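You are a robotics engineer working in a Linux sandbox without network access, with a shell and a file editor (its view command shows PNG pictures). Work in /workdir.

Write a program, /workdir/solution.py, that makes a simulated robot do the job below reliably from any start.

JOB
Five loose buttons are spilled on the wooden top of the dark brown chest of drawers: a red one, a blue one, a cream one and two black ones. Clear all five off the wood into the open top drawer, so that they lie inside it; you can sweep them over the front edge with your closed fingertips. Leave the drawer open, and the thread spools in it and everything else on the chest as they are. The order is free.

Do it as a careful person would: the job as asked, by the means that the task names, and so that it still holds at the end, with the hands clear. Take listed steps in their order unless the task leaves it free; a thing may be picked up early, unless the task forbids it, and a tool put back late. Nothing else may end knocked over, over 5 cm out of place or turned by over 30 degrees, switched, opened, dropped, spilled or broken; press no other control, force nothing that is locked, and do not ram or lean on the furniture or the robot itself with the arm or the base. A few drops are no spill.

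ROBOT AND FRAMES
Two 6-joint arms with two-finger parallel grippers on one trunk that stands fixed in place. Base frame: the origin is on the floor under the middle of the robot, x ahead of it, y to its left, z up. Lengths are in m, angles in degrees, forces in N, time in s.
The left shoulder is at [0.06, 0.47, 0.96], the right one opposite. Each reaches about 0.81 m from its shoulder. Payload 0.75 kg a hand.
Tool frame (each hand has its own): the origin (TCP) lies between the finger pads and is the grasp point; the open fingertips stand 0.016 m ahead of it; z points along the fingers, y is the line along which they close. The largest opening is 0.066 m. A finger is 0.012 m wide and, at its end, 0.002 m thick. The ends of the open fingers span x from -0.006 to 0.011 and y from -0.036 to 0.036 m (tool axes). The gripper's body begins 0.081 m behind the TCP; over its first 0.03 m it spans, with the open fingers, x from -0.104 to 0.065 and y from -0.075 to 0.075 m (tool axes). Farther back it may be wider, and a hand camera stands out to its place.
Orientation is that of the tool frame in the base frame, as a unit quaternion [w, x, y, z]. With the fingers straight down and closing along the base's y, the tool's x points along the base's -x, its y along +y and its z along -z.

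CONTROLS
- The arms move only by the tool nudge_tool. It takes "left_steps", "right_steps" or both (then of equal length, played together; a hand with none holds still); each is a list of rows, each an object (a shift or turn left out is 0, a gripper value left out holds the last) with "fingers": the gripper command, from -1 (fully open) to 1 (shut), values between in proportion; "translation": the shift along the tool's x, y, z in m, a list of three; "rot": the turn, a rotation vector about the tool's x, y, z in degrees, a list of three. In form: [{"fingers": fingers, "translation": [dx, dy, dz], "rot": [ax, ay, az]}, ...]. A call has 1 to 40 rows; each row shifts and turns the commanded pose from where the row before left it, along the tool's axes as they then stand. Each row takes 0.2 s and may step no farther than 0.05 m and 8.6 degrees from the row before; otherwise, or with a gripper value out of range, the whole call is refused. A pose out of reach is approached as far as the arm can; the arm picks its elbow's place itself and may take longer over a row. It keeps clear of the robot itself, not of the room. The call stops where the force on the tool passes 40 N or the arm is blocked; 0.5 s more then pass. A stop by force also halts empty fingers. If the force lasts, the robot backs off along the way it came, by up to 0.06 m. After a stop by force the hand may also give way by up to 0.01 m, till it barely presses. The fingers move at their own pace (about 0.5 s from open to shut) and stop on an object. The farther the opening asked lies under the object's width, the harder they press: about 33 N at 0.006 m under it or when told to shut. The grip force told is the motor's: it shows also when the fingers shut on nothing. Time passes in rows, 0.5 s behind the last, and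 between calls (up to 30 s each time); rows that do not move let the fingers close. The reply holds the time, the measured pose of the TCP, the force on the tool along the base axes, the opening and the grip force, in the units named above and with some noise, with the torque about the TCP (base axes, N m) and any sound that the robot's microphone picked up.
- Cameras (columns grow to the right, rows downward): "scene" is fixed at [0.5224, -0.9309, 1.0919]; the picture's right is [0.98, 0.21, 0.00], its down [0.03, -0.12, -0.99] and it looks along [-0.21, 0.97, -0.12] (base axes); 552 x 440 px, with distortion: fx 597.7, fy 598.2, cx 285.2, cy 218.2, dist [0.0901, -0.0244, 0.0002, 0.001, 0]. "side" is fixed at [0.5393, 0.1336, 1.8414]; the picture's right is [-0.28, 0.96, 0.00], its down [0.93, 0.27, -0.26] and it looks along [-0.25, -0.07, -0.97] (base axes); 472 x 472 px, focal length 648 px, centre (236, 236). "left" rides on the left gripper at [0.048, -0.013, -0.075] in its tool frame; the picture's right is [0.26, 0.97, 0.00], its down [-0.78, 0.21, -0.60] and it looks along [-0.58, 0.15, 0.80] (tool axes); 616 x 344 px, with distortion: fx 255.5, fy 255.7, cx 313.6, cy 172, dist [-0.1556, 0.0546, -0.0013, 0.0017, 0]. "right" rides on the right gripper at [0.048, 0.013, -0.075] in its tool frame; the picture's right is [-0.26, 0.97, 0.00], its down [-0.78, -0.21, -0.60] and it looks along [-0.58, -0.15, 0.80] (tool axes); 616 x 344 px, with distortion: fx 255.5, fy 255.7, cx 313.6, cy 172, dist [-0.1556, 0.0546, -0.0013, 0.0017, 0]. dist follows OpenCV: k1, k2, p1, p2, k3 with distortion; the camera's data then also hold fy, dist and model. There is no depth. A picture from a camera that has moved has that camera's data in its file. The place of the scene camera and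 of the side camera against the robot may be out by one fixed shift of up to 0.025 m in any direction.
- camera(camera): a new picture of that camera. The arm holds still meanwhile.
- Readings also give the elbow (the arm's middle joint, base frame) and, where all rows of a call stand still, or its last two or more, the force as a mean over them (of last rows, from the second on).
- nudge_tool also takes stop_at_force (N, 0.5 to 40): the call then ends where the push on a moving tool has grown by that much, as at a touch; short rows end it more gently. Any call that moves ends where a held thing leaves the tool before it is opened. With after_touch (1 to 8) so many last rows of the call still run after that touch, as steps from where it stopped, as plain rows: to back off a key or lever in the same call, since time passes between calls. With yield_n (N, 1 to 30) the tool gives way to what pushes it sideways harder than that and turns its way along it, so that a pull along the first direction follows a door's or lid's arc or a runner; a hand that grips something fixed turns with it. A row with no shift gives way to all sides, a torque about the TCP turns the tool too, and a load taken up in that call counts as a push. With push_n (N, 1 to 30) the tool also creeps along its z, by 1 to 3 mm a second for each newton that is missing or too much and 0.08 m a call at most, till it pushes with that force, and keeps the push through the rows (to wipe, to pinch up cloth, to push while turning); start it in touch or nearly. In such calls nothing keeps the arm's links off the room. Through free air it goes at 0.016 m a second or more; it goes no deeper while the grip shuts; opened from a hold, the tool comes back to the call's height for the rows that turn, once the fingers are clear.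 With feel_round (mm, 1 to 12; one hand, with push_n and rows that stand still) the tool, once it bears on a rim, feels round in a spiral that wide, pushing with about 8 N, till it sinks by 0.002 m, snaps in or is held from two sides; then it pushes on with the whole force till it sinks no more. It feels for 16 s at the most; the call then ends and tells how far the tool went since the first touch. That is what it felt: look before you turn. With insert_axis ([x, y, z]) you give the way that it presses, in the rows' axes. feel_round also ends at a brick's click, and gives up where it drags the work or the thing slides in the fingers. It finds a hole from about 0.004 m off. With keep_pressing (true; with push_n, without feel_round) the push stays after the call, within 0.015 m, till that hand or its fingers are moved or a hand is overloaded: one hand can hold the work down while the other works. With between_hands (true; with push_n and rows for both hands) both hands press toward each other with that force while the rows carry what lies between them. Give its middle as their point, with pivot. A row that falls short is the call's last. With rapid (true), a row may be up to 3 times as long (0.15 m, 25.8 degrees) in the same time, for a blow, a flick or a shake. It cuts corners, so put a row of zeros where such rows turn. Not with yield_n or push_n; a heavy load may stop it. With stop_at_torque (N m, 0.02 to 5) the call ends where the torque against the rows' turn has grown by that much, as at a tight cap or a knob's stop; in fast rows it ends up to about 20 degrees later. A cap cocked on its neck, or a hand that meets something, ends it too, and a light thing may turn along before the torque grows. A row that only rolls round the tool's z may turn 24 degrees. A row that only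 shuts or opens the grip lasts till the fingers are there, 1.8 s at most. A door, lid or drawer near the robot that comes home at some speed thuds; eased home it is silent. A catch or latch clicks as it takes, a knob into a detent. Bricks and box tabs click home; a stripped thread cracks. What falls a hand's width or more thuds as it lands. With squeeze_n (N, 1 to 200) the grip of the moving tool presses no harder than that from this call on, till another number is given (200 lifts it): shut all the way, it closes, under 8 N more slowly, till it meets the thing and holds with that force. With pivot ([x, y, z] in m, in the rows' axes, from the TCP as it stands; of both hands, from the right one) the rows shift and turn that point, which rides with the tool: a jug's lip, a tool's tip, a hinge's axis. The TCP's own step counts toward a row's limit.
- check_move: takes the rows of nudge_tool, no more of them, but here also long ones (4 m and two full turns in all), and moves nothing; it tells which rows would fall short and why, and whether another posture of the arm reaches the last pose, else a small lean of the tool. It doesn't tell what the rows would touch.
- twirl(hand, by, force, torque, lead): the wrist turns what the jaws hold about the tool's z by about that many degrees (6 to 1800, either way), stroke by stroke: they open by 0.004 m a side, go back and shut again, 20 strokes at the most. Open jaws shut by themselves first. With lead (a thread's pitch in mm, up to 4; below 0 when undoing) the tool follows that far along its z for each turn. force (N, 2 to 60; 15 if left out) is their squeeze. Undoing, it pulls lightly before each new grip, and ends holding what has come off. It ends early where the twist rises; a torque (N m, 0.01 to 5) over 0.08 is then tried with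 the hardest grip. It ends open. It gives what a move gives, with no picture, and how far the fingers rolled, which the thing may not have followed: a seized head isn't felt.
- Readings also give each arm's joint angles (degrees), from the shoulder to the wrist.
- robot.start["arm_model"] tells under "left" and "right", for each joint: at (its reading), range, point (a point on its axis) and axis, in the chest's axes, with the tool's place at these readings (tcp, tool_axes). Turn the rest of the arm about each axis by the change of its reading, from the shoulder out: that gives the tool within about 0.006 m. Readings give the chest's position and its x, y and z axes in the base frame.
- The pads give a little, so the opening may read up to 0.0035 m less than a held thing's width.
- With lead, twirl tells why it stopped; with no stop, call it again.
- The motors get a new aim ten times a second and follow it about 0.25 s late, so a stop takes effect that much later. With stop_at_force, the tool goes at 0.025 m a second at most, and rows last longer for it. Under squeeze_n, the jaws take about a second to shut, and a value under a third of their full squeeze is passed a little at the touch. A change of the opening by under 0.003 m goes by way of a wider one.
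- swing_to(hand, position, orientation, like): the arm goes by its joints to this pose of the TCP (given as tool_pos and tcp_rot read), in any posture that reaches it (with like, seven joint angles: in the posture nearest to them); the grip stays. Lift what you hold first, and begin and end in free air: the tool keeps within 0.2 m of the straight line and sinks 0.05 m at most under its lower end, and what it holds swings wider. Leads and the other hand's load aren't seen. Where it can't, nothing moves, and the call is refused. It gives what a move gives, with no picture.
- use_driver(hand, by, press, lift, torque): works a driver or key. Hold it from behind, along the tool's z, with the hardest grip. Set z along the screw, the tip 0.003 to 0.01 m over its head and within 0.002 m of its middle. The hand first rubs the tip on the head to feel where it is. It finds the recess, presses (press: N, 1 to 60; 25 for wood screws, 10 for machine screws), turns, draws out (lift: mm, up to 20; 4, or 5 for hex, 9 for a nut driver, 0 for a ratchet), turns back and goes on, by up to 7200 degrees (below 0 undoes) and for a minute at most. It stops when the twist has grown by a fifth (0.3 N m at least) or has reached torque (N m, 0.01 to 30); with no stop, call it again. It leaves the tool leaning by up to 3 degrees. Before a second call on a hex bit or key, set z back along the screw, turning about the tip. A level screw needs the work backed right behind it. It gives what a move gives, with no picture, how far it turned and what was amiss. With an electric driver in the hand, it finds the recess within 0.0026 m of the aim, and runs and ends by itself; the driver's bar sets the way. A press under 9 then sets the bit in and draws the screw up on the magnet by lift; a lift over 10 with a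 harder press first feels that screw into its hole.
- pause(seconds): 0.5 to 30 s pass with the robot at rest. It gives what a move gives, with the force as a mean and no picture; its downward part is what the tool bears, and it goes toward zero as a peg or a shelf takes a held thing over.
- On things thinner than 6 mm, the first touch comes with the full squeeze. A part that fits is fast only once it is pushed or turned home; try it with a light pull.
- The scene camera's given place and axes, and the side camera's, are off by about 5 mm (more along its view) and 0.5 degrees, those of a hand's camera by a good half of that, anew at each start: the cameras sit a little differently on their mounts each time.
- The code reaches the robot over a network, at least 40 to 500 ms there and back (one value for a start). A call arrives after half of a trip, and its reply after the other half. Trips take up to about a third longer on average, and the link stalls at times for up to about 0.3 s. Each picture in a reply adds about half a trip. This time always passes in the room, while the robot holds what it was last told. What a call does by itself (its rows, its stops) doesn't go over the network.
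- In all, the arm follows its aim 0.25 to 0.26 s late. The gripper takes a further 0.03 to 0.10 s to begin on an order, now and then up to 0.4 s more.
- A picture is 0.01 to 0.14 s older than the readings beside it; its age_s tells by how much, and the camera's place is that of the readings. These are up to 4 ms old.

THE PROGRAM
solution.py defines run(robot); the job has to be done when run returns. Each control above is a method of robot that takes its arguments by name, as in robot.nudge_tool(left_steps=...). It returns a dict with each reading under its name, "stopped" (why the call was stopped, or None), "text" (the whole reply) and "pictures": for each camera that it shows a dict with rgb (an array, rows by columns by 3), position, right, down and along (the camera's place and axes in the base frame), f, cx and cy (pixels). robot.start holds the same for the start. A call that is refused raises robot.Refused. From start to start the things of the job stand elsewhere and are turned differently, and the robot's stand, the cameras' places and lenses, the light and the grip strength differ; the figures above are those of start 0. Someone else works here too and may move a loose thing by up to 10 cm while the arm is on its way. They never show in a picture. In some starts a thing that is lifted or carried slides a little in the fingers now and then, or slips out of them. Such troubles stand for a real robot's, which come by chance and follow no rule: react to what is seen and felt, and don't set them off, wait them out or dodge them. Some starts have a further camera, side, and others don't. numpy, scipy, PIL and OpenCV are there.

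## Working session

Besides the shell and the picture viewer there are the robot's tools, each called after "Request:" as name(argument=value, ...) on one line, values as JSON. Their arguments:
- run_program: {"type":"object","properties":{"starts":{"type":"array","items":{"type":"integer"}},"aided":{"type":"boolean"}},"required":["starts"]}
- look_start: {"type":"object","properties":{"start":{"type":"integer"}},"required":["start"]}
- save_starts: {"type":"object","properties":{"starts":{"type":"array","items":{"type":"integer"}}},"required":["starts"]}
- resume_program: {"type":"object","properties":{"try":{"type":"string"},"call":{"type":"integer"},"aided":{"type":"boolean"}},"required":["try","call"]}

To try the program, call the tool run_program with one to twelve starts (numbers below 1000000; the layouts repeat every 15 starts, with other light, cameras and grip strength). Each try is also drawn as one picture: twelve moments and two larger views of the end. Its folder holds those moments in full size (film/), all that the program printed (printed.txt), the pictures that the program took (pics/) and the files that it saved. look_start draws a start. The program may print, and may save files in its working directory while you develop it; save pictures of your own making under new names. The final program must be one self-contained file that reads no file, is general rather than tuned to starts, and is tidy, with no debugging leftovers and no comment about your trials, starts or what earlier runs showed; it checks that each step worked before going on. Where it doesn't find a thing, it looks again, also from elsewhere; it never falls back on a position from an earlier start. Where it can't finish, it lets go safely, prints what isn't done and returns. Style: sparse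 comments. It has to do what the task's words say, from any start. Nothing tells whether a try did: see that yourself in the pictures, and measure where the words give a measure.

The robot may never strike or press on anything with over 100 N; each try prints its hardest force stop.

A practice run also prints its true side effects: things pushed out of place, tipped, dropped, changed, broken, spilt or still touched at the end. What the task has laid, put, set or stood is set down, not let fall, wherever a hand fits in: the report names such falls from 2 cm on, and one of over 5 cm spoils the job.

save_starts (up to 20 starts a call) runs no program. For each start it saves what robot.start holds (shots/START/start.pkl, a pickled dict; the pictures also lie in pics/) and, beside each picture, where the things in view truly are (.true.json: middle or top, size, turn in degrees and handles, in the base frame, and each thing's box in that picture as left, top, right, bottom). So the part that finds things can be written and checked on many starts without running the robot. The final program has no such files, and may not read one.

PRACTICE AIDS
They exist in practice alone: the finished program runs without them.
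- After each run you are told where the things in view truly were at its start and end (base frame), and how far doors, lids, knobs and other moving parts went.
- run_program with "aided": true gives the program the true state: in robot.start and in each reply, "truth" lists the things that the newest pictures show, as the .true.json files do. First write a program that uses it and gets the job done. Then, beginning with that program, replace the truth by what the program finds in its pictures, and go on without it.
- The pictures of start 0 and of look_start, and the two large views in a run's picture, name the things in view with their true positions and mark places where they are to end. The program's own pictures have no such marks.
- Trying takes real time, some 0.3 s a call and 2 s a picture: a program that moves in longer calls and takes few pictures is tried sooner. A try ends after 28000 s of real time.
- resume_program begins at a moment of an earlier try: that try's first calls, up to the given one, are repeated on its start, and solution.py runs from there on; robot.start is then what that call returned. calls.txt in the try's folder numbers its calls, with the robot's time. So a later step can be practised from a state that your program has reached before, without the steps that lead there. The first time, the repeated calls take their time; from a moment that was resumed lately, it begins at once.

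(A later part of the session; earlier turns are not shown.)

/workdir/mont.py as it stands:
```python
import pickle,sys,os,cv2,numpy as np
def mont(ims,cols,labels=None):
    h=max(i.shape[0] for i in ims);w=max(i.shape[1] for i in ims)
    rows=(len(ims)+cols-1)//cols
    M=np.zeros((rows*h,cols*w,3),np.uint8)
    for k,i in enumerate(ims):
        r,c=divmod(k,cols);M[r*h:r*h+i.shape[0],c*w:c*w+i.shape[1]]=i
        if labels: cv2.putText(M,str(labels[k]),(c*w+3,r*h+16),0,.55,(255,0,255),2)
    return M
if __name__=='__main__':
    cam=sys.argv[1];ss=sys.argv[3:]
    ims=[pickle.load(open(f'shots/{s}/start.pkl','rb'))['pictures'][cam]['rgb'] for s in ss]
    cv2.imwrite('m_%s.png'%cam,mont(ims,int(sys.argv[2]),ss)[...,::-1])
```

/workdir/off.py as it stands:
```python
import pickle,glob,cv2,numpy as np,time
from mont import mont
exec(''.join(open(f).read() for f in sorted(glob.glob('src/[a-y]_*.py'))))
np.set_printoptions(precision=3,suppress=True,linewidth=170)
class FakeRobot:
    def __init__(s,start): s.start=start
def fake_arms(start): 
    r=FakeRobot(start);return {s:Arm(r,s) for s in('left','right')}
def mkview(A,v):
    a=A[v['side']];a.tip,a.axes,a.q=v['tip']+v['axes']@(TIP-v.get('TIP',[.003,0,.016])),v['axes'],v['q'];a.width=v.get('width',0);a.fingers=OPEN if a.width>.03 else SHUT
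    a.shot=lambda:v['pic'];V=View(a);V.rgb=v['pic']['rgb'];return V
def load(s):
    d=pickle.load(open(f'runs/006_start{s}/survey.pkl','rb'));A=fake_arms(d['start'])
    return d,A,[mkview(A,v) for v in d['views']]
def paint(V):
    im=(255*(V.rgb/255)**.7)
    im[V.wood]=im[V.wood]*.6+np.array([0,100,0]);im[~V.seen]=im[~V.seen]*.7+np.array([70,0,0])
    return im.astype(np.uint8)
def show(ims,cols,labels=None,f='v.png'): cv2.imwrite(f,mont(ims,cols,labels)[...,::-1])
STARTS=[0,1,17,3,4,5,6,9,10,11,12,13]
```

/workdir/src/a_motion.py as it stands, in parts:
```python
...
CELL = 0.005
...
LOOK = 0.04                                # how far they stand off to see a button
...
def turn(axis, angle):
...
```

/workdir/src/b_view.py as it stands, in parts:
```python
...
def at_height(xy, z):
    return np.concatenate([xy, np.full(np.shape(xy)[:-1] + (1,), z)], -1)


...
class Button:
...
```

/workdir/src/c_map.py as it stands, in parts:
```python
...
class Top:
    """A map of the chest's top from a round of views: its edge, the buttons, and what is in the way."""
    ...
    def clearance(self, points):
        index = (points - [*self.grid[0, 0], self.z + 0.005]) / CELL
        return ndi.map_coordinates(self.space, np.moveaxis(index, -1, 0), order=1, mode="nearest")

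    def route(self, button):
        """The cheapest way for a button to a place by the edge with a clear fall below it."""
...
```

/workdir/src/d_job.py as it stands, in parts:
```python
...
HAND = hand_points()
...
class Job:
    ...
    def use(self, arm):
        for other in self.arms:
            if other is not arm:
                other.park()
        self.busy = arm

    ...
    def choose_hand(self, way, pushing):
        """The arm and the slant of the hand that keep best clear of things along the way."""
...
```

```bash
cd /workdir; for s in 11 10; do echo == $s; cut -c1-230 runs/010_start$s/log.txt | grep -v "^  sight" | grep -v "^  down"; done; for s in 0 17 4 5 8 13; do echo == $s; grep -E "^(DRAW|PUSH|  ->|  TROUBLE|SURVEY)" runs/010_start$s/log.txt | cut -c1-100 | awk '/^SURVEY/{printf "S "} /^DRAW/{printf "D"} /^PUSH/{printf "P"} /^  ->/{printf "%s ", substr($2,1,1)} END{print ""}'; done
```

```text
== 11
SURVEY pic 16 z 857.8641410419806 edge [387.8   1.8] [('cream', '[494.6  19.1]', 0.82), ('black', '[502.1 324.3]', 0.79), ('black', '[608.1 134.6]', 0.78), ('red', '[417.4 -19.6]', 0.78), ('blue', '[450.1 184.7]', 0.77)] [('[-1.4 
DRAW [417.4 -19.6] -> [407.8  25. ] ('right', array([ 90.,  12., 230.]), np.float64(0.16), 64)
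  -> True red  ['red', 'blue', 'cream', 'black', 'black']
PUSH [432.6  20.1] -> [387.8  20.1] ('right', array([ 90.,  18., 230.]), np.float64(0.18), 58)
  -> True red thud ['blue', 'cream', 'black', 'black']
DRAW [450.1 184.7] -> [407.8 185. ] ('left', array([-90.,   6., 110.]), np.float64(0.32), 52)
  -> True blue  ['blue', 'cream', 'black', 'black']
PUSH [432.9 185.5] -> [388.1 185.5] ('left', array([-90.,   6.,  90.]), np.float64(0.02), 59)
  -> True blue thud ['cream', 'black', 'black']
DRAW [494.6  19.1] -> [407.8  60. ] ('left', array([-120.,   18.,  130.]), np.float64(0.27), 49)
  -> False cream thud ['cream', 'black', 'black']
SURVEY pic 41 z 857.6353656086902 edge [386.9   0.5] [('cream', '[489.   20.9]', 0.84), ('black', '[602.1 132.7]', 0.83), ('black', '[496.9 321.3]', 0.74), ('black', '[750.5  70.7]', 0.51)] [('[-1.7 -0.1  2.9]', '[-0.3 -2.1 -7.8]'
DRAW [489.   20.9] -> [407.8  60. ] ('right', array([ 90.,  24., 230.]), np.float64(0.39), 47)
  -> True cream thud ['cream', 'black', 'black']
PUSH [435.3  57.5] -> [387.   57.5] ('left', array([-90.,   6., 130.]), np.float64(0.32), 69)
  -> True cream thud ['black', 'black']
DRAW [496.9 321.3] -> [412.8 400. ] ('left', array([  0.,  40., 210.]), np.float64(5.96), 10)
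  -> False black thud ['black', 'black']
SURVEY pic 63 z 857.6787540087889 edge [388.1   1.8] [('black', '[606.3 134.6]', 0.81), ('black', '[501.  323.2]', 0.77)] [('[-1.3  0.3  2.9]', '[0.9 0.  0.7]'), ('[3.  0.9 1.8]', '[ 0.8  2.8 -4.1]')]
DRAW [501.  323.2] -> [412.8 400. ] ('left', array([-150.,   35.,  210.]), np.float64(9.71), 7)
  -> True black thud ['black', 'black']
PUSH [440.7 395.1] -> [388.8 395.1] ('left', array([-90.,  12., 170.]), np.float64(0.08), 42)
  -> True black thud ['black']
DRAW [606.3 134.6] -> [407.8 125. ] ('left', array([-120.,   30.,  190.]), np.float64(1.17), 30)
  -> False black thud ['black']
SURVEY pic 85 z 857.6246552966459 edge [387.6   1. ] [('black', '[484.2 134.2]', 0.89)] [('[-1.4  0.1  2.9]', '[-0.8 -1.9 -1.2]'), ('[3.1 0.9 1.8]', '[ 0.8  2.8 -4.1]')]
DRAW [484.2 134.2] -> [407.8 125. ] ('left', array([-90.,   6., 190.]), np.float64(0.33), 41)
  -> True black thud ['black']
PUSH [435.5 127.8] -> [387.7 127.8] ('left', array([-90.,   6.,  90.]), np.float64(0.02), 57)
  -> True black thud []
SURVEY pic 102 z 857.6128934049178 edge [387.5   0.4] [('black', '[751.   70.1]', 0.52)] [('[-1.5  0.   2.8]', '[-0.1 -2.9 -2.9]'), ('[3.1 1.  1.7]', '[ 0.5  2.8 -4.2]')]
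  TROUBLE in choose_hand no clear way for the hand to a button
  TROUBLE in stroke no clear way for the hand to a button
SURVEY pic 112 z 857.5932245896072 edge [387.2   0.2] [] [('[-1.5  0.1  2.8]', '[ 0.  -2.9 -2.9]'), ('[3.1 1.  1.8]', '[ 0.7  2.8 -4.1]')]
== 10
SURVEY pic 16 z 857.7846276736252 edge [387.8   3.7] [('cream', '[507.8 -16.9]', 0.89), ('black', '[466.1 258.3]', 0.87), ('red', '[402.2  11.3]', 0.82), ('black', '[478.2 342.4]', 0.8), ('blue', '[448.9 210.5]', 0.8)] [('[ 3.2  1
PUSH [425.2  11.3] -> [387.8  11.3] ('right', array([ 90.,  18., 210.]), np.float64(0.18), 57)
  -> True red thud ['blue', 'cream', 'black', 'black']
DRAW [448.9 210.5] -> [407.8 125. ] ('left', array([-90.,   6.,  90.]), np.float64(0.32), 46)
  -> True blue  ['blue', 'cream', 'black', 'black']
PUSH [434.5 130.4] -> [388.3 130.4] ('left', array([-90.,   6.,  90.]), np.float64(0.02), 58)
  -> True blue thud ['cream', 'black', 'black']
DRAW [466.1 258.3] -> [412.8 220. ] ('left', array([-90.,   6., 250.]), np.float64(0.06), 39)
  -> True black thud ['cream', 'black', 'black']
PUSH [437. 221.] -> [388.6 221. ] ('left', array([-90.,   6.,  90.]), np.float64(0.02), 53)
  -> True black thud ['cream', 'black']
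DRAW [478.2 342.4] -> [412.8 400. ] ('left', array([-90.,  30., 190.]), np.float64(3.75), 11)
  -> True black thud ['cream', 'black']
PUSH [440.1 397.8] -> [389.3 397.8] ('left', array([-90.,  12., 170.]), np.float64(0.08), 43)
  -> True black thud ['cream']
DRAW [507.8 -16.9] -> [407.8  55. ] ('left', array([-90.,  30., 130.]), np.float64(0.5), 44)
  TROUBLE in touch_down the fingertips found nothing to rest on
  TROUBLE in stroke the fingertips found nothing to rest on
SURVEY pic 53 z 857.7943051664747 edge [388.    2.3] [('cream', '[504.6 -14.5]', 0.65), ('black', '[748.6  64.2]', 0.48)] [('[ 3.   1.4 -1.5]', '[  5.5   0.4 -18.4]'), ('[ 0.2  0.7 -1.5]', '[ 3.8  3.  -4. ]')]
DRAW [504.6 -14.5] -> [407.8  55. ] ('right', array([ 90.,  24., 230.]), np.float64(0.32), 51)
  -> True cream thud ['cream']
PUSH [438.2  53.8] -> [388.1  53.8] ('left', array([-90.,   6., 130.]), np.float64(0.32), 69)
  TROUBLE in touch_down the fingertips found nothing to rest on
  TROUBLE in stroke the fingertips found nothing to rest on
SURVEY pic 69 z 857.264384720515 edge [387.5   3.8] [('cream', '[412.4  54.2]', 0.82)] [('[ 3.4  1.3 -1.2]', '[  5.3   0.6 -16.4]'), ('[ 0.4  0.6 -1.4]', '[ 0.4  5.2 -2.9]')]
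PUSH [435.4  54.2] -> [387.7  54.2] ('left', array([-90.,   6., 110.]), np.float64(0.32), 65)
  -> True cream thud []
SURVEY pic 84 z 857.3263966621788 edge [388.2   5.1] [] [('[ 3.4  1.5 -1.2]', '[ 1.6 -3.2 -0.9]'), ('[ 0.4  0.5 -1.2]', '[ 0.6  5.2 -2.8]')]
== 0
S PF S DT PT DT PT DT PT DT PT DT PT S 
== 17
S PT DF S DT PT DT PT DT PT DT DT PT S 
== 4
S PT DT PT DT PT DT PT DT DT PT S 
== 5
S DT PT DT PT DT PT DF S DT PT DT PT S 
== 8
S PT DT PT DT PT DT PT DT PT S 
== 13
S DT PT DF S DT PT DT PT DT PT DT PT S 
```

```bash
cd /workdir; grep -n "" runs/010_start10/log.txt | sed -n '28,80p' | cut -c1-200; echo; grep -n "" runs/010_start11/log.txt | sed -n '24,95p' | cut -c1-170
```

```text
28:PUSH [437. 221.] -> [388.6 221. ] ('left', array([-90.,   6.,  90.]), np.float64(0.02), 53)
29:  sight pic 30 exp [414. 221.] got [412.4 224.7] tip [415.7 226.3 900.9] ('truth', '[414. 223. 862.]')
30:  down [435.4 224.7] aim [435.4 224.7 851.4] tip [434.4 226.2 858.2] offset [-0.  -0.6 -0.5]
31:  sight pic 31 exp [412.4 224.7] got [414.  224.2] tip [434.4 226.2 858.2] ('truth', '[414. 223. 862.]')
32:  sight pic 32 exp [393.6 224.2] got None tip [395.  229.1 898.5] ('truth', '[375. 132. 644.]')
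33:  -> True black thud ['cream', 'black']
34:DRAW [478.2 342.4] -> [412.8 400. ] ('left', array([-90.,  30., 190.]), np.float64(3.75), 11)
35:  sight pic 33 exp [478.2 342.4] got [476.8 332.9] tip [458.5 338.7 897.8] ('truth', '[478. 342. 862.]')
36:  down [477.8 337.6] aim [477.8 337.6 855.4] tip [479.5 339.  863.2] offset [ 1.   6.  -3.9]
37:  sight pic 34 exp [477.8 339.5] got [479.8 338.5] tip [479.5 339.  863.2] ('truth', '[483. 341. 862.]')
38:  sight pic 35 exp [444.4 367. ] got [444.7 367.4] tip [444.1 367.5 863.3] ('truth', '[449. 370. 862.]')
39:  sight pic 36 exp [417.1 397.8] got [417.1 397.8] tip [416.6 397.8 863.1] ('truth', '[422. 400. 862.]')
40:  -> True black thud ['cream', 'black']
41:PUSH [440.1 397.8] -> [389.3 397.8] ('left', array([-90.,  12., 170.]), np.float64(0.08), 43)
42:  sight pic 37 exp [417.1 397.8] got [419.9 408.6] tip [410.1 399.1 899.9] ('truth', '[420. 401. 862.]')
43:  down [442.9 408.6] aim [442.9 408.6 850.8] tip [442.6 410.1 858.4] offset [ 1.   6.  -3.1]
44:  sight pic 38 exp [419.9 408.6] got [421.2 408.4] tip [442.6 410.1 858.4] ('truth', '[420. 401. 862.]')
45:  sight pic 39 exp [394.3 408.4] got None tip [388.6 406.8 900.2] ('truth', '[283. 414. 644.]')
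46:  -> True black thud ['cream']
47:DRAW [507.8 -16.9] -> [407.8  55. ] ('left', array([-90.,  30., 130.]), np.float64(0.5), 44)
48:  sight pic 40 exp [507.8 -16.9] got [502.8  -8.9] tip [493.6   0.4 887.4] ('truth', '[509. -15. 862.]')
49:  down [506.2 -16.3] aim [506.2 -16.3 857.8] tip [507.7 -17.2 864.1] offset [  4.5   0.4 -18.8]
50:  sight pic 41 exp [506.3 -14.5] got [498.8   1.1] tip [507.7 -17.2 864.1] ('truth', '[509. -15. 862.]')
51:  sight pic 42 exp [498.8   1.1] got [496.6   1.4] tip [485.7  17.1 896.8] ('truth', '[509. -15. 862.]')
52:  TROUBLE in touch_down the fingertips found nothing to rest on
53:  TROUBLE in stroke the fingertips found nothing to rest on
54:SURVEY pic 53 z 857.7943051664747 edge [388.    2.3] [('cream', '[504.6 -14.5]', 0.65), ('black', '[748.6  64.2]', 0.48)] [('[ 3.   1.4 -1.5]', '[  5.5   0.4 -18.4]'), ('[ 0.2  0.7 -1.5]', '[ 3.8  
55:DRAW [504.6 -14.5] -> [407.8  55. ] ('right', array([ 90.,  24., 230.]), np.float64(0.32), 51)
56:  sight pic 53 exp [504.6 -14.5] got [510.6 -17.9] tip [497.2 -32.7 880.8] ('truth', '[509. -15. 862.]')
57:  down [506.3 -13.6] aim [506.3 -13.6 855.6] tip [509.7  -9.4 863.7] offset [-0.4  5.4 -3. ]
58:  sight pic 54 exp [506.4 -15.5] got [508.8 -12.4] tip [509.7  -9.4 863.7] ('truth', '[511. -13. 862.]')
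59:  sight pic 55 exp [476.5  16.2] got [476.7  16.2] tip [477.5  19.2 863.7] ('truth', '[479.  16. 862.]')
60:  sight pic 56 exp [447.6  38.1] got [448.9  38.1] tip [448.4  41.1 863.8] ('truth', '[451.  37. 862.]')
61:  sight pic 57 exp [415.   53.8] got [415.2  53.8] tip [414.5  56.8 864. ] ('truth', '[417.  53. 862.]')
62:  -> True cream thud ['cream']
63:PUSH [438.2  53.8] -> [388.1  53.8] ('left', array([-90.,   6., 130.]), np.float64(0.32), 69)
64:  sight pic 58 exp [415.2  53.8] got [416.5  59.9] tip [412.   58.8 887. ] ('truth', '[416.  53. 862.]')
65:  TROUBLE in touch_down the fingertips found nothing to rest on
66:  TROUBLE in stroke the fingertips found nothing to rest on
67:SURVEY pic 69 z 857.264384720515 edge [387.5   3.8] [('cream', '[412.4  54.2]', 0.82)] [('[ 3.4  1.3 -1.2]', '[  5.3   0.6 -16.4]'), ('[ 0.4  0.6 -1.4]', '[ 0.4  5.2 -2.9]')]
68:PUSH [435.4  54.2] -> [387.7  54.2] ('left', array([-90.,   6., 110.]), np.float64(0.32), 65)
69:  sight pic 69 exp [412.4  54.2] got [416.4  59.5] tip [410.1  60.7 888.4] ('truth', '[416.  53. 862.]')
70:  down [436.6  55.8] aim [436.6  55.8 851.6] tip [434.5  54.1 857.8] offset [ 2.5 -3.2 -0.9]
71:  sight pic 70 exp [413.6  55.8] got [417.8  50.4] tip [434.5  54.1 857.8] ('truth', '[416.  53. 862.]')
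72:  sight pic 71 exp [417.8  50.4] got [417.1  49.5] tip [412.7  53.4 901. ] ('truth', '[416.  53. 862.]')
73:  down [440.1  49.5] aim [440.1  49.5 851.4] tip [439.1  48.8 857.8] offset [ 2.5 -3.2 -0.6]
74:  sight pic 72 exp [417.1  49.5] got [418.4  50.7] tip [439.1  48.8 857.8] ('truth', '[416.  53. 862.]')
75:  sight pic 73 exp [392.7  50.7] got None tip [395.5  53.2 898.3] ('truth', '[368.  56. 644.]')
76:  -> True cream thud []
77:SURVEY pic 84 z 857.3263966621788 edge [388.2   5.1] [] [('[ 3.4  1.5 -1.2]', '[ 1.6 -3.2 -0.9]'), ('[ 0.4  0.5 -1.2]', '[ 0.6  5.2 -2.8]')]

24:  sight pic 27 exp [393.1 187. ] got None tip [394.1 195.  900. ] ('truth', '[355. 183. 644.]')
25:  -> True blue thud ['cream', 'black', 'black']
26:DRAW [494.6  19.1] -> [407.8  60. ] ('left', array([-120.,   18.,  130.]), np.float64(0.27), 49)
27:  sight pic 28 exp [494.6  19.1] got [495.6  22.1] tip [488.8  29.4 894.3] ('truth', '[495.  19. 862.]')
28:  down [493.9  18.3] aim [493.9  18.3 856.6] tip [493.   17.1 863. ] offset [-1.3 -2.1 -8.7]
29:  sight pic 29 exp [494.9  20. ] got [494.1  23.7] tip [493.   17.1 863. ] ('truth', '[495.  19. 862.]')
30:  sight pic 30 exp [451.2  45. ] got None tip [450.1  38.4 858.3] ('truth', '[493.  20. 862.]')
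31:  -> False cream thud ['cream', 'black', 'black']
32:SURVEY pic 41 z 857.6353656086902 edge [386.9   0.5] [('cream', '[489.   20.9]', 0.84), ('black', '[602.1 132.7]', 0.83), ('black', '[496.9 321.3]', 0.74), ('black', '
33:DRAW [489.   20.9] -> [407.8  60. ] ('right', array([ 90.,  24., 230.]), np.float64(0.39), 47)
34:  sight pic 41 exp [489.   20.9] got [491.2  17.6] tip [475.4   9.8 894.5] ('truth', '[493.  20. 862.]')
35:  down [489.6  21.8] aim [489.6  21.8 856.6] tip [491.5  23.  863.6] offset [-0.2  2.8 -4.5]
36:  sight pic 42 exp [489.7  19.9] got [490.8  20.9] tip [491.5  23.  863.6] ('truth', '[495.  22. 862.]')
37:  sight pic 43 exp [449.3  39.5] got [450.1  40. ] tip [450.   41.7 863.7] ('truth', '[454.  41. 862.]')
38:  sight pic 44 exp [411.3  57.3] got [412.3  57.5] tip [411.2  59.  863.4] ('truth', '[417.  58. 862.]')
39:  -> True cream thud ['cream', 'black', 'black']
40:PUSH [435.3  57.5] -> [387.   57.5] ('left', array([-90.,   6., 130.]), np.float64(0.32), 69)
41:  sight pic 45 exp [412.3  57.5] got [413.2  60.6] tip [407.2  57.  888.5] ('truth', '[416.  58. 862.]')
42:  down [436.2  60.6] aim [436.2  60.6 852.2] tip [434.   64.8 858.1] offset [-0.3 -2.1 -2.7]
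43:  sight pic 46 exp [413.2  60.6] got [416.1  59.1] tip [434.   64.8 858.1] ('truth', '[416.  58. 862.]')
44:  sight pic 47 exp [416.1  59.1] got [414.5  58.7] tip [408.8  67.2 896.6] ('truth', '[416.  58. 862.]')
45:  down [437.5  58.7] aim [437.5  58.7 852.2] tip [438.8  61.3 858.1] offset [-0.3 -2.1 -2.4]
46:  sight pic 48 exp [414.5  58.7] got [416.2  59. ] tip [438.8  61.3 858.1] ('truth', '[416.  58. 862.]')
47:  sight pic 49 exp [392.  59.] got None tip [391.5  65.8 898. ] ('truth', '[407.  53. 644.]')
48:  -> True cream thud ['black', 'black']
49:DRAW [496.9 321.3] -> [412.8 400. ] ('left', array([  0.,  40., 210.]), np.float64(5.96), 10)
50:  sight pic 50 exp [496.9 321.3] got [492.  318.3] tip [477.  307.9 897.8] ('truth', '[503. 323. 862.]')
51:  down [497.1 320.2] aim [497.1 320.2 859.6] tip [498.8 322.8 864.7] offset [3.1 0.  1.3]
52:  sight pic 51 exp [495.4 320.4] got [500.6 321.7] tip [498.8 322.8 864.7] ('truth', '[505. 323. 862.]')
53:  sight pic 52 exp [457.7 337.6] got None tip [455.9 338.6 862.4] ('truth', '[502. 323. 862.]')
54:  -> False black thud ['black', 'black']
55:SURVEY pic 63 z 857.6787540087889 edge [388.1   1.8] [('black', '[606.3 134.6]', 0.81), ('black', '[501.  323.2]', 0.77)] [('[-1.3  0.3  2.9]', '[0.9 0.  0.7]'), ('[3.
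56:DRAW [501.  323.2] -> [412.8 400. ] ('left', array([-150.,   35.,  210.]), np.float64(9.71), 7)
57:  sight pic 63 exp [501.  323.2] got [503.5 325.7] tip [482.7 309.9 889.1] ('truth', '[502. 323. 862.]')
58:  down [500.3 323.1] aim [500.3 323.1 857.7] tip [501.9 324.3 864.1] offset [-0.8 -1.7 -1.8]
59:  sight pic 64 exp [501.7 324. ] got [501.7 324. ] tip [501.9 324.3 864.1] ('truth', '[503. 323. 862.]')
60:  sight pic 65 exp [450.9 351.4] got [452.3 350.4] tip [451.  351.8 864.7] ('truth', '[455. 350. 862.]')
61:  sight pic 66 exp [416.  396.8] got [417.7 395.1] tip [414.7 398.1 864.5] ('truth', '[421. 394. 862.]')
62:  -> True black thud ['black', 'black']
63:PUSH [440.7 395.1] -> [388.8 395.1] ('left', array([-90.,  12., 170.]), np.float64(0.08), 42)
64:  sight pic 67 exp [417.7 395.1] got [418.5 395.7] tip [412.2 396.  900.6] ('truth', '[421. 395. 862.]')
65:  down [441.5 395.7] aim [441.5 395.7 851.7] tip [441.5 395.5 858.3] offset [-0.8 -1.7 -1.8]
66:  sight pic 68 exp [418.5 395.7] got [420.2 394.8] tip [441.5 395.5 858.3] ('truth', '[421. 395. 862.]')
67:  sight pic 69 exp [393.8 394.8] got None tip [387.6 394.2 898.7] ('truth', '[420. 395. 644.]')
68:  -> True black thud ['black']
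69:DRAW [606.3 134.6] -> [407.8 125. ] ('left', array([-120.,   30.,  190.]), np.float64(1.17), 30)
70:  sight pic 70 exp [606.3 134.6] got [606.9 135. ] tip [587.6 132.5 892.8] ('truth', '[608. 134. 862.]')
71:  down [605.6 133. ] aim [605.6 133.  858.1] tip [609.9 134.5 863.9] offset [-1.3 -1.9 -1.5]
72:  sight pic 71 exp [606.5 134.8] got [611.1 134. ] tip [609.9 134.5 863.9] ('truth', '[612. 134. 862.]')
73:  sight pic 72 exp [550.6 136. ] got [552.6 136. ] tip [549.5 136.5 863.9] ('truth', '[554. 135. 862.]')
74:  sight pic 73 exp [502.8 136.1] got [503.  136.9] tip [499.6 136.6 863.6] ('truth', '[506. 136. 862.]')
75:  sight pic 74 exp [456.9 138.5] got None tip [453.5 138.2 860.5] ('truth', '[486. 136. 862.]')
76:  -> False black thud ['black']
77:SURVEY pic 85 z 857.6246552966459 edge [387.6   1. ] [('black', '[484.2 134.2]', 0.89)] [('[-1.4  0.1  2.9]', '[-0.8 -1.9 -1.2]'), ('[3.1 0.9 1.8]', '[ 0.8  2.8 -4.1]'
78:DRAW [484.2 134.2] -> [407.8 125. ] ('left', array([-90.,   6., 190.]), np.float64(0.33), 41)
79:  sight pic 85 exp [484.2 134.2] got [483.8 135.5] tip [477.8 132.1 892.9] ('truth', '[486. 136. 862.]')
80:  down [484.  132.6] aim [484.  132.6 856.2] tip [485.3 132.1 861.9] offset [-0.5 -2.9 -1.5]
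81:  sight pic 86 exp [484.  134.6] got [486.4 133.1] tip [485.3 132.1 861.9] ('truth', '[488. 134. 862.]')
82:  sight pic 87 exp [447.8 134.7] got [447.8 134.4] tip [446.7 133.6 862.2] ('truth', '[450. 136. 862.]')
83:  sight pic 88 exp [411.8 127.8] got [412.5 127.8] tip [410.7 127.1 862.3] ('truth', '[415. 129. 862.]')
84:  -> True black thud ['black']
85:PUSH [435.5 127.8] -> [387.7 127.8] ('left', array([-90.,   6.,  90.]), np.float64(0.02), 57)
86:  sight pic 89 exp [412.5 127.8] got [411.9 129.3] tip [410.9 131.4 905.4] ('truth', '[413. 130. 862.]')
87:  down [434.9 129.3] aim [434.9 129.3 851.2] tip [435.1 128.3 858.1] offset [-0.5 -2.9 -3.1]
88:  sight pic 90 exp [411.9 129.3] got [413.6 129.7] tip [435.1 128.3 858.1] ('truth', '[413. 130. 862.]')
89:  sight pic 91 exp [392.7 129.7] got None tip [396.6 133.3 897.2] ('truth', '[343. 129. 644.]')
90:  -> True black thud []
91:SURVEY pic 102 z 857.6128934049178 edge [387.5   0.4] [('black', '[751.   70.1]', 0.52)] [('[-1.5  0.   2.8]', '[-0.1 -2.9 -2.9]'), ('[3.1 1.  1.7]', '[ 0.5  2.8 -4.2]
92:  TROUBLE in choose_hand no clear way for the hand to a button
93:  TROUBLE in stroke no clear way for the hand to a button
94:SURVEY pic 112 z 857.5932245896072 edge [387.2   0.2] [] [('[-1.5  0.1  2.8]', '[ 0.  -2.9 -2.9]'), ('[3.1 1.  1.8]', '[ 0.7  2.8 -4.1]')]
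```

```bash
cd /workdir; ls runs/010_start10; sed -n 1,3p runs/010_start10/calls.txt | cut -c1-300; wc -l runs/010_start10/calls.txt; grep -n "camera" runs/010_start10/calls.txt | sed -n 40,44p | cut -c1-200
```

```text
calls.txt
film
film.png
log.txt
pics
pics.pkl
printed.txt
solution.py
1 2.0 s nudge_tool
2 4.7 s nudge_tool
3 6.5 s nudge_tool
313 runs/010_start10/calls.txt
143:143 194.1 s camera
147:147 202.8 s camera
152:152 207.3 s camera
154:154 209.6 s camera
173:173 236.2 s camera
```

```bash
cd /workdir; cat > g1.py <<'EOF'
from off import *
import sys,os
RUNS=sorted(glob.glob('runs/009_*')+glob.glob('runs/010_*'))
def load2(r,a=0,b=16):
    d=pickle.load(open(r+'/pics.pkl','rb'));A=fake_arms(d['start'])
    return d,A,[mkview(A,v) for v in d['views'][a:b]]
def chest(d):
    t={x['name']:x for x in d['start'].get('truth',[])}
    e=[x for x in d['start']['truth'] if 'inside' in x['name']][0]['top']
    return np.array([e[0]-.427,e[1]])
if __name__=='__main__':
  ims=[]
  for r in RUNS:
    d,A,V=load2(r);t=time.time();T=Top(V);t=time.time()-t;c=chest(d)
    sw=np.array([[.507+c[0],.203+c[1],.898],[.515+c[0],.208+c[1],.898],[.523+c[0],.213+c[1],.898]])
    print(r,'%.1f'%t,T.clearance(sw)*1e3)
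    im=np.zeros(T.room.shape+(3,),np.uint8);im[T.room>0]=90
    S=T.solid[...,:-1];h=np.where(S.any(2),S.argmax(2),0);o=S.any(2)&~S.all(2)
    im[S.all(2)]=(0,0,200);im[o]=np.c_[255+0*h[o],np.clip(h[o]*8,0,255),0*h[o]]
    k=2.8;im=cv2.resize(im,None,fx=k,fy=k,interpolation=0)
    def px(p): q=((np.array(p[:2])-T.grid[0,0])/CELL+.5)*k;return int(q[1]),int(q[0])
    cv2.circle(im,px(sw[0]),2,(0,255,0),-1);cv2.circle(im,px(np.array([.62,.268])+c),int(.0895/CELL*k),(0,255,0),1)
    ims.append(im)
  show(ims,3,[r[5:] for r in RUNS])
EOF
python3 g1.py
```

```text
runs/009_start1 6.4 [10.534  2.     1.025]
runs/009_start3 6.2 [18.073 10.116  4.149]
runs/010_start0 5.9 [8.059 0.906 0.   ]
runs/010_start10 5.8 [6.429 0.    0.   ]
runs/010_start11 6.6 [6.276 0.    0.   ]
runs/010_start13 6.0 [8.135 0.051 0.   ]
runs/010_start17 6.1 [5.111 0.    0.   ]
runs/010_start4 6.0 [6.045 0.    0.   ]
runs/010_start5 6.0 [3.24 0.   0.  ]
runs/010_start8 5.9 [4.763 0.    0.   ]
```

View /workdir/v.png

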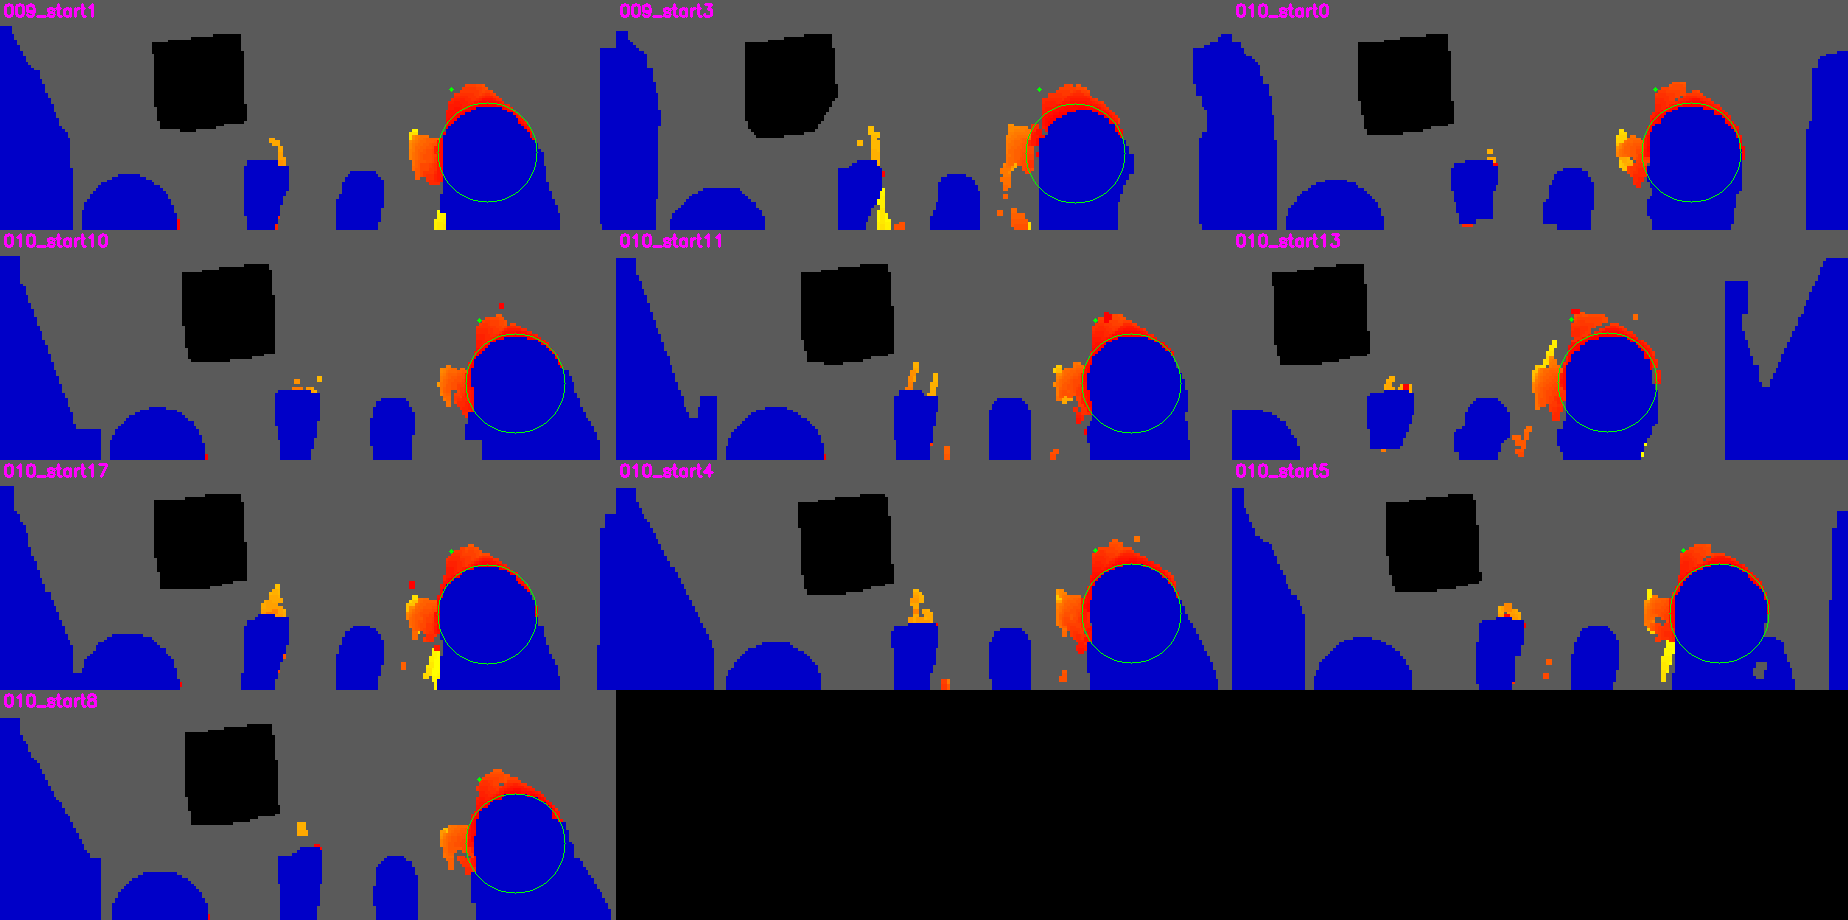

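```bash
cd /workdir; cat > g2.py <<'EOF'
from off import *
import sys
r=sys.argv[1];idx=[int(a) for a in sys.argv[2:]]
d=pickle.load(open(r+'/pics.pkl','rb'))
print([ (x['centre'],x.get('size'),x.get('yaw')) for x in d['start'].get('truth',[]) if 'switch' in x['name']])
ims=[(255*(d['views'][i]['pic']['rgb']/255)**.6).astype(np.uint8) for i in idx]
show(ims,3,idx)
EOF
python3 g2.py runs/010_start11 3 4 5 6 7 50 51 63 64
```

```text
[([0.523, 0.313, 0.898], None, None)]
```

View /workdir/v.png

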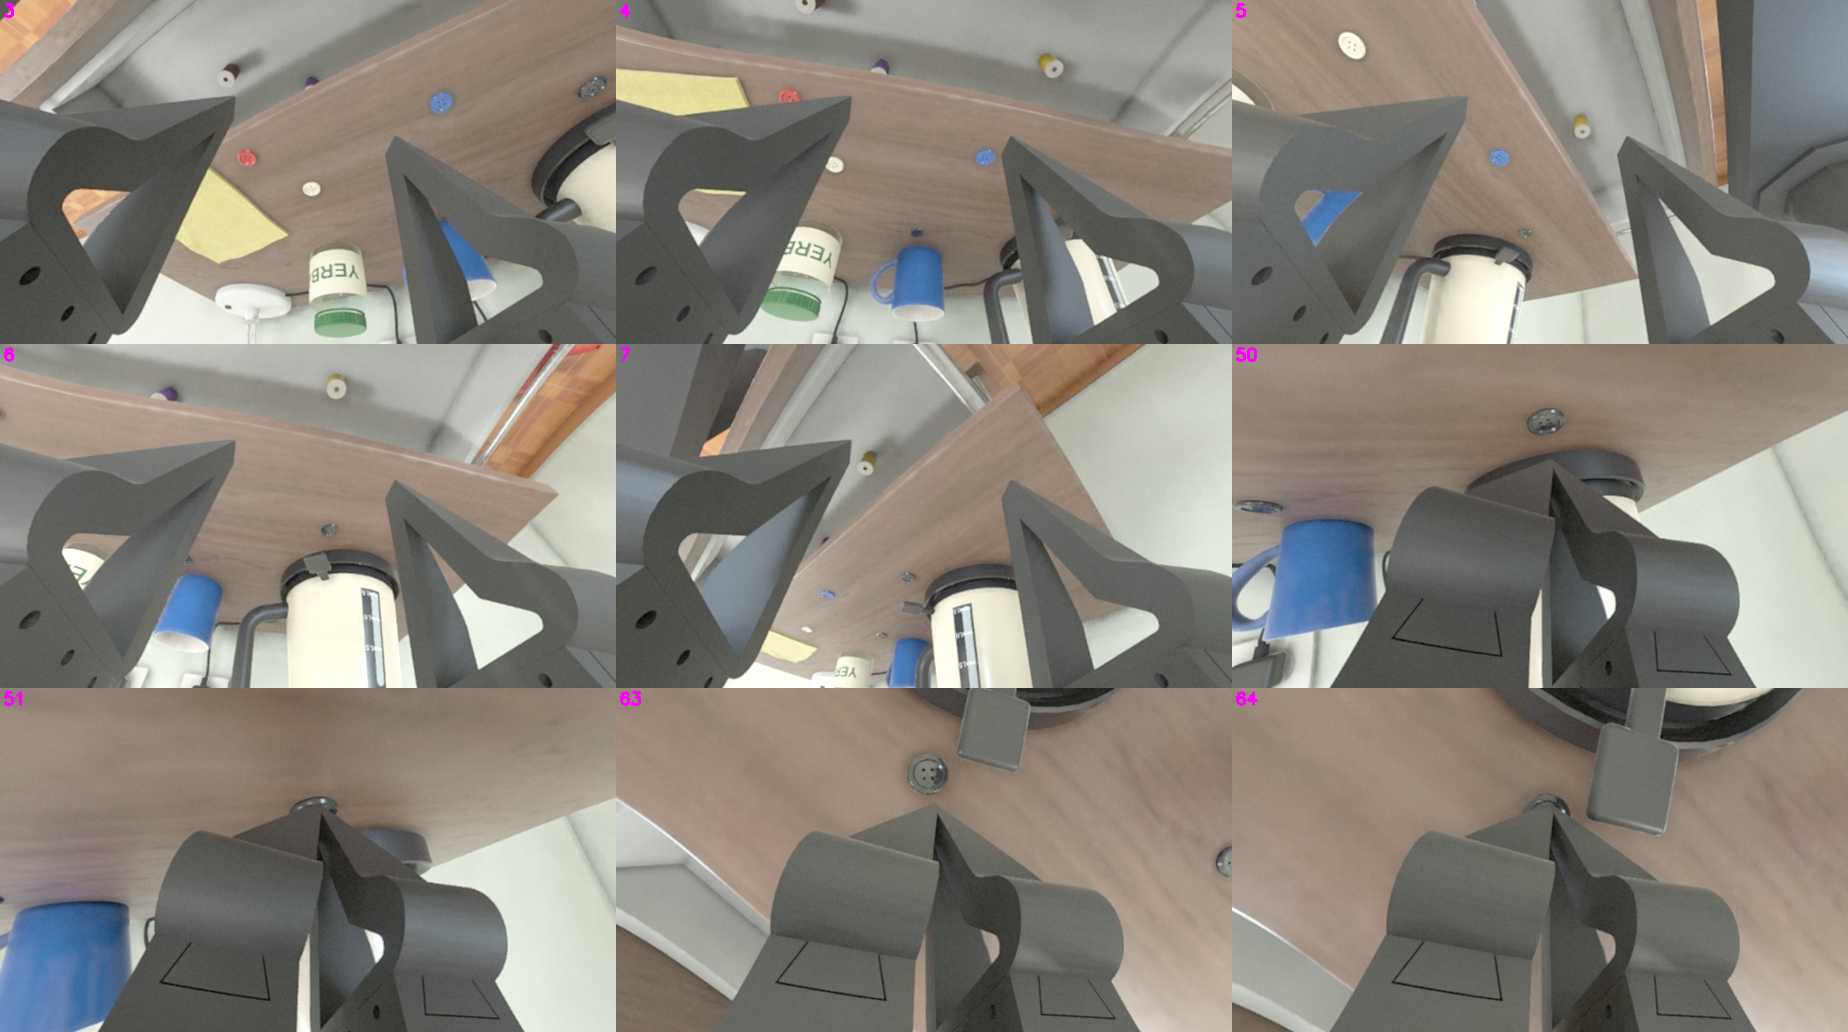

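```bash
cd /workdir; cat > g3.py <<'EOF'
from g1 import *
d=pickle.load(open('runs/010_start11/pics.pkl','rb'));A=fake_arms(d['start'])
def cast(i,px,z):
    v=d['views'][i];a=A[v['side']];a.twist,a.offset=v['twist'],v['offset'];V=mkview(A,v)
    u=cv2.undistortPoints(np.array(px,float)[:,None],V.lens,V.dist)[:,0]
    return V.cast(np.c_[u,np.ones(len(u))],z)
print(cast(63,[[957-616,755-688],[1018-616,770-688],[1029-616,708-688],[970-616,690-688]],.900))
print(cast(63,[[928-616,775-688]],.864))
print(cast(64,[[1587-1232,816-688],[1665-1232,834-688],[1678-1232,742-688],[1602-1232,723-688]],.900))
print(cast(63,[[957-616,755-688],[1018-616,770-688],[1029-616,708-688],[970-616,690-688]],.904))
print(cast(64,[[1587-1232,816-688],[1665-1232,834-688],[1678-1232,742-688],[1602-1232,723-688]],.904))
EOF
python3 g3.py
```

```text
[[0.503 0.319 0.9  ]
 [0.516 0.299 0.9  ]
 [0.538 0.312 0.9  ]
 [0.525 0.332 0.9  ]]
[[0.501 0.325 0.864]]
[[0.502 0.319 0.9  ]
 [0.514 0.299 0.9  ]
 [0.536 0.313 0.9  ]
 [0.523 0.332 0.9  ]]
[[0.501 0.319 0.904]
 [0.513 0.3   0.904]
 [0.534 0.312 0.904]
 [0.522 0.331 0.904]]
[[0.5   0.319 0.904]
 [0.512 0.301 0.904]
 [0.533 0.314 0.904]
 [0.52  0.332 0.904]]
```

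```bash
cd /workdir; cat > g4.py <<'EOF'
from g1 import *
import sys
def dense():
    P=[]
    for h in np.arange(0.004,0.0601,0.002):
        for x in np.linspace(-1,1,7):
            for y in np.linspace(-1,1,15):
                if abs(x)==1 or abs(y)==1: P.append([x*(.0043+.2*h),y*(.0022+.46*h),-h])
    return np.vstack([P,HAND[HAND[:,2]<-.06]])
DENSE=dense()
def box(p,c,ang,half):
    q=(p-c)@turn(2,np.radians(ang));return np.linalg.norm(np.maximum(abs(q)-half,0),axis=-1)
def cyl(p,c,r,top):
    return np.hypot(np.maximum(np.linalg.norm(p[...,:2]-c,axis=-1)-r,0),np.maximum(p[...,2]-top,0))
def true_gap(p,c):
    p=p-[*c,0]
    return dict(sw=box(p,[.520,.2135,.899],30,[.013,.012,.003]).min(),
      ket=min(cyl(p,[.62,.268],.0895,.885).min(),cyl(p,[.62,.268],.082,1.08).min()),
      hdl=box(p,[.62,.15,.99],0,[.012,.012,.08]).min(),mug=cyl(p,[.68,.051],.042,.955).min(),jar=cyl(p,[.65,-.12],.042,.985).min())
def trial(J,c,xy):
    T=J.top;T.buttons=[Button(np.array(xy)+c,'black',1)];way=T.route(T.buttons[0])
    try: arm,ax=J.choose_hand(way,False)
    except Trouble: return None
    m=at_height(way,.864);tips=np.vstack([m-l*ax[:,2] for l in (0,.02,LOOK)])
    g=true_gap(tips[:,None]+DENSE@ax.T,c);k=min(g,key=g.get)
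    return '%s%d/%d(%s%d,%d,%d)'%(k,g[k]*1e3,J.info[3],J.info[0][0],*J.info[1])
if __name__=='__main__':
  for r in RUNS:
    d,A,V=load2(r);J=Job(FakeRobot(d['start']));J.arms=list(A.values());J.top=Top(V);c=chest(d)
    print(r[9:],*[trial(J,c,xy) for xy in [(.503,.223),(.491,.205),(.478,.242),(.51,.18),(.569,.135),(.608,.034),(.59,-.11),(.51,.26)]])
EOF
python3 g4.py
```

```text
start1 sw5/12(l-150,35,210) sw18/25(l-150,24,210) sw27/26(l-180,24,190) sw15/26(l-90,30,210) sw31/26(l-120,35,190) mug29/32(l-90,35,170) jar12/25(r60,40,210) ket18/7(l-30,40,190)
start3 sw8/19(l30,40,210) sw13/26(l-120,24,210) sw24/24(l-60,30,210) sw14/28(l-150,24,190) hdl38/24(l-30,40,210) mug28/31(l-120,35,170) jar10/14(r150,35,190) ket0/6(l0,40,210)
start0 sw5/12(l-150,35,210) sw18/22(l-150,24,230) sw28/25(l-180,30,210) sw18/28(l-90,30,230) sw31/31(l-120,35,190) hdl24/24(l-90,40,150) jar2/27(r60,35,190) ket18/9(l-30,40,190)
start10 sw6/8(l-180,35,210) sw21/25(l-150,30,210) sw27/11(l-90,30,190) sw18/22(l-90,30,230) sw31/27(l-120,35,190) mug28/31(l-120,35,190) jar12/25(r60,40,210) sw15/8(l-30,40,210)
start11 sw5/6(l-150,35,210) sw21/17(l-150,30,210) sw37/22(l-30,35,190) sw18/22(l-90,30,230) sw31/30(l-120,35,190) mug28/31(l-120,35,190) jar15/19(r150,40,210) ket18/7(l-30,40,190)
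start13 sw8/6(l-180,35,170) sw14/12(r90,40,250) sw36/25(l-60,35,170) sw17/23(r90,35,210) hdl22/25(r0,40,210) mug28/33(r150,30,210) jar16/27(r30,40,170) ket8/11(l-30,40,170)
start17 sw8/13(l0,40,210) sw21/23(l-150,30,210) sw37/27(l-30,35,190) sw20/23(l-120,30,210) hdl20/8(l-120,24,210) mug28/31(l-120,35,190) jar16/13(r-30,40,190) ket18/11(l-30,40,190)
start4 sw5/8(l-150,35,210) sw21/23(l-150,30,210) sw37/21(l-30,35,190) sw20/24(l-120,30,210) ket31/20(l-30,40,190) mug28/31(l-120,35,190) jar12/15(r60,40,210) ket18/4(l-30,40,190)
start5 sw8/10(l0,40,210) sw21/23(l-150,30,210) sw37/27(l-30,35,190) sw18/23(l-90,30,230) sw31/30(l-120,35,190) mug30/27(l-60,40,170) jar12/20(r60,40,210) ket17/8(l150,35,190)
start8 sw8/10(l30,40,210) sw21/23(l-150,30,210) sw37/22(l-30,35,190) sw18/23(l-90,30,230) sw31/31(l-120,35,190) mug28/33(l-120,30,190) jar9/18(r150,35,210) ket18/4(l-30,40,190)
```

```bash
cd /workdir; python3 - <<'EOF'
import json,glob
f=sorted(glob.glob('shots/0/pics/*.true.json'))
seen=set()
for g in f:
    d=json.load(open(g))
    L=d if isinstance(d,list) else d.get('things',d)
    for t in L:
        k=t['name']+str(t.get('centre',t.get('top')))
        if k in seen or t['name']=='button': continue
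        seen.add(k);print({a:b for a,b in t.items() if a not in('box','corners')})
EOF
cat > g5.py <<'EOF'
from g1 import *
import matplotlib; matplotlib.use('Agg'); import matplotlib.pyplot as plt
plt.figure(figsize=(14,5))
for r in RUNS:
    d,A,V=load2(r);T=Top(V);c=chest(d);plt.plot(T.grid[0,:,1]-c[1],T.clutter[:T.grid.shape[1]],label=r[9:])
for y in (-.17,-.06,.21):plt.axvline(y,c='k')
plt.legend(ncol=5);plt.grid();plt.xlim(-.5,.5);plt.tight_layout();plt.savefig('v.png')
EOF
python3 g5.py
```

```text
{'name': 'top chest drawer inside', 'top': [0.427, 0.0, 0.643], 'size': [0.837, 0.354], 'yaw': -90.0}
{'name': 'yellow rag', 'centre': [0.493, -0.242, 0.863], 'top_z': 0.866, 'own_corners': [[0.404, -0.17, 0.863], [0.422, -0.327, 0.863], [0.578, -0.312, 0.866], [0.561, -0.156, 0.863]], 'lies_open': 1.0}
{'name': 'kettle switch', 'centre': [0.523, 0.213, 0.898], 'handles': [[0.519, 0.21, 0.902]], 'moves': 'turns', 'axis': [0.5, -0.87, 0.0], 'pivot': [0.557, 0.232, 0.898], 'now': 0.0, 'shut_open': [0.0, 14.0]}
{'name': 'lid', 'centre': [0.65, -0.12, 0.974], 'size': [0.072, 0.071, 0.015], 'yaw': -90.0, 'tilt': 0, 'foot_top_z': [0.966, 0.981]}
{'name': 'kettle lid', 'centre': [0.621, 0.265, 1.075], 'handles': [[0.62, 0.281, 1.098]], 'moves': 'turns', 'axis': [1.0, 0.0, 0.0], 'pivot': [0.62, 0.206, 1.075], 'now': -0.0, 'shut_open': [0.0, 82.0]}
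{'name': 'yerba jar', 'centre': [0.65, -0.12, 0.919], 'size': [0.084, 0.084, 0.118], 'yaw': -90.0, 'tilt': 0, 'foot_top_z': [0.86, 0.978]}
{'name': 'top chest drawer', 'centre': [0.364, 0.0, 0.691], 'handles': [[0.196, 0.24, 0.723], [0.196, -0.24, 0.723]], 'moves': 'slides', 'axis': [-1.0, 0.0, 0.0], 'now': 0.18, 'shut_open': [0.0, 0.343]}
{'name': 'kettle', 'centre': [0.62, 0.237, 0.974], 'size': [0.219, 0.156, 0.196], 'yaw': -90.0, 'tilt': 0, 'foot_top_z': [0.876, 1.072], 'handles': [[0.62, 0.143, 0.989]]}
{'name': 'thread spool', 'centre': [0.367, -0.17, 0.665], 'size': [0.028, 0.028, 0.045], 'yaw': -120.0, 'tilt': 0, 'foot_top_z': [0.643, 0.688]}
{'name': 'thread spool', 'centre': [0.457, -0.06, 0.665], 'size': [0.028, 0.028, 0.045], 'yaw': 78.0, 'tilt': 0, 'foot_top_z': [0.643, 0.688]}
{'name': 'mug', 'centre': [0.68, 0.032, 0.907], 'size': [0.116, 0.078, 0.095], 'yaw': -90.0, 'tilt': 0, 'foot_top_z': [0.86, 0.955], 'handles': [[0.68, -0.022, 0.915]]}Traceback (most recent call last):
  File "/workdir/g5.py", line 2, in <module>
    import matplotlib; matplotlib.use('Agg'); import matplotlib.pyplot as plt
    ^^^^^^^^^^^^^^^^^
ModuleNotFoundError: No module named 'matplotlib'
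```

```bash
cd /workdir; cat > g5.py <<'EOF'
from g1 import *
ys=np.arange(-.46,.461,.02)
print(' '*8+''.join('%4d'%round(y*100) for y in ys))
for r in RUNS:
    d,A,V=load2(r);T=Top(V);c=chest(d);g=T.grid[0,:,1]-c[1]
    print('%-8s'%r[9:]+''.join('%4d'%(100*np.interp(y,g,T.clutter[:len(g)])) for y in ys))
EOF
python3 g5.py
```

```text
         -46 -44 -42 -40 -38 -36 -34 -32 -30 -28 -26 -24 -22 -20 -18 -16 -14 -12 -10  -8  -6  -4  -2   0   2   4   6   8  10  12  14  16  18  20  22  24  26  28  30  32  34  36  38  40  42  44  46
start1    89  68  42  24  16  11   9  12  14  15  14  13  22  41  51  51  42  26  19  17  10   2   0   0   1   1   1   1   0   3  19  49  73  82  80  60  28  10   2   0   0   1   6  12  27  47  62
start3    97  84  57  32  19  12  10  17  21  21  20  16  13  24  48  59  58  42  22  15  13   9   4   0   0   0   0   0   2   6  16  36  63  79  82  71  38  10   2   0   1   4   6  13  30  48  63
start0    79  59  36  19  11   5   4   8  11  12  11  10  17  38  54  56  50  33  16  12   9   3   0   0   0   0   0   0   0   3  11  32  62  78  79  65  30   5   0   0   1   3   6  13  32  52  71
start10   91  72  46  22   7   2   7  13  15  15  13  12  21  38  48  49  47  33  13   5   3   1   0   0   1   5  11  14  15  15  22  48  72  79  78  62  29   7   1   0   1   1   7  26  49  57  57
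start11   93  78  54  27   9   3   6  16  25  27  24  16  18  39  56  59  56  38  14   6   2   0   0   0   0   1   2   2   3   4  12  41  72  87  88  73  37   9   0   0   0   0   6  24  51  63  64
start13    0   0   0   0   0   0   0   0   0   0   0   3  13  31  50  56  55  42  18   3   0   0   0   0   1   1   1   0   0   2  12  37  64  77  79  66  33   7   3   6  10  11  13  24  40  60  83
start17   96  79  49  22   8   4   8  19  26  27  24  17  16  28  42  45  44  32  16   9   4   1   0   0   0   1   4   9  19  34  48  61  76  84  82  61  27   8   1   0   0   2   7  16  27  45  63
start4    92  77  54  30  14   9  10  13  15  15  14  12  19  41  54  54  46  28  14   9   6   2   0   0   0   0   0   0   0   2  16  49  76  84  82  63  28   6   0   0   0   0   7  26  51  63  64
start5    90  68  37  14   8   7   6   6   7   7   6   8  20  42  55  57  50  32  10   1   0   0   0   0   0   0   0   0   2   7  21  47  69  74  72  54  21   4   0   0   0   2   4   8  22  44  61
start8    92  73  44  22  11   9   7   6   9  10   9   9  18  38  50  51  45  27  12   7   5   2   0   0   2   7  10  11  11  13  24  50  78  88  87  72  35   8   0   0   0   1   6  20  40  50  51
```

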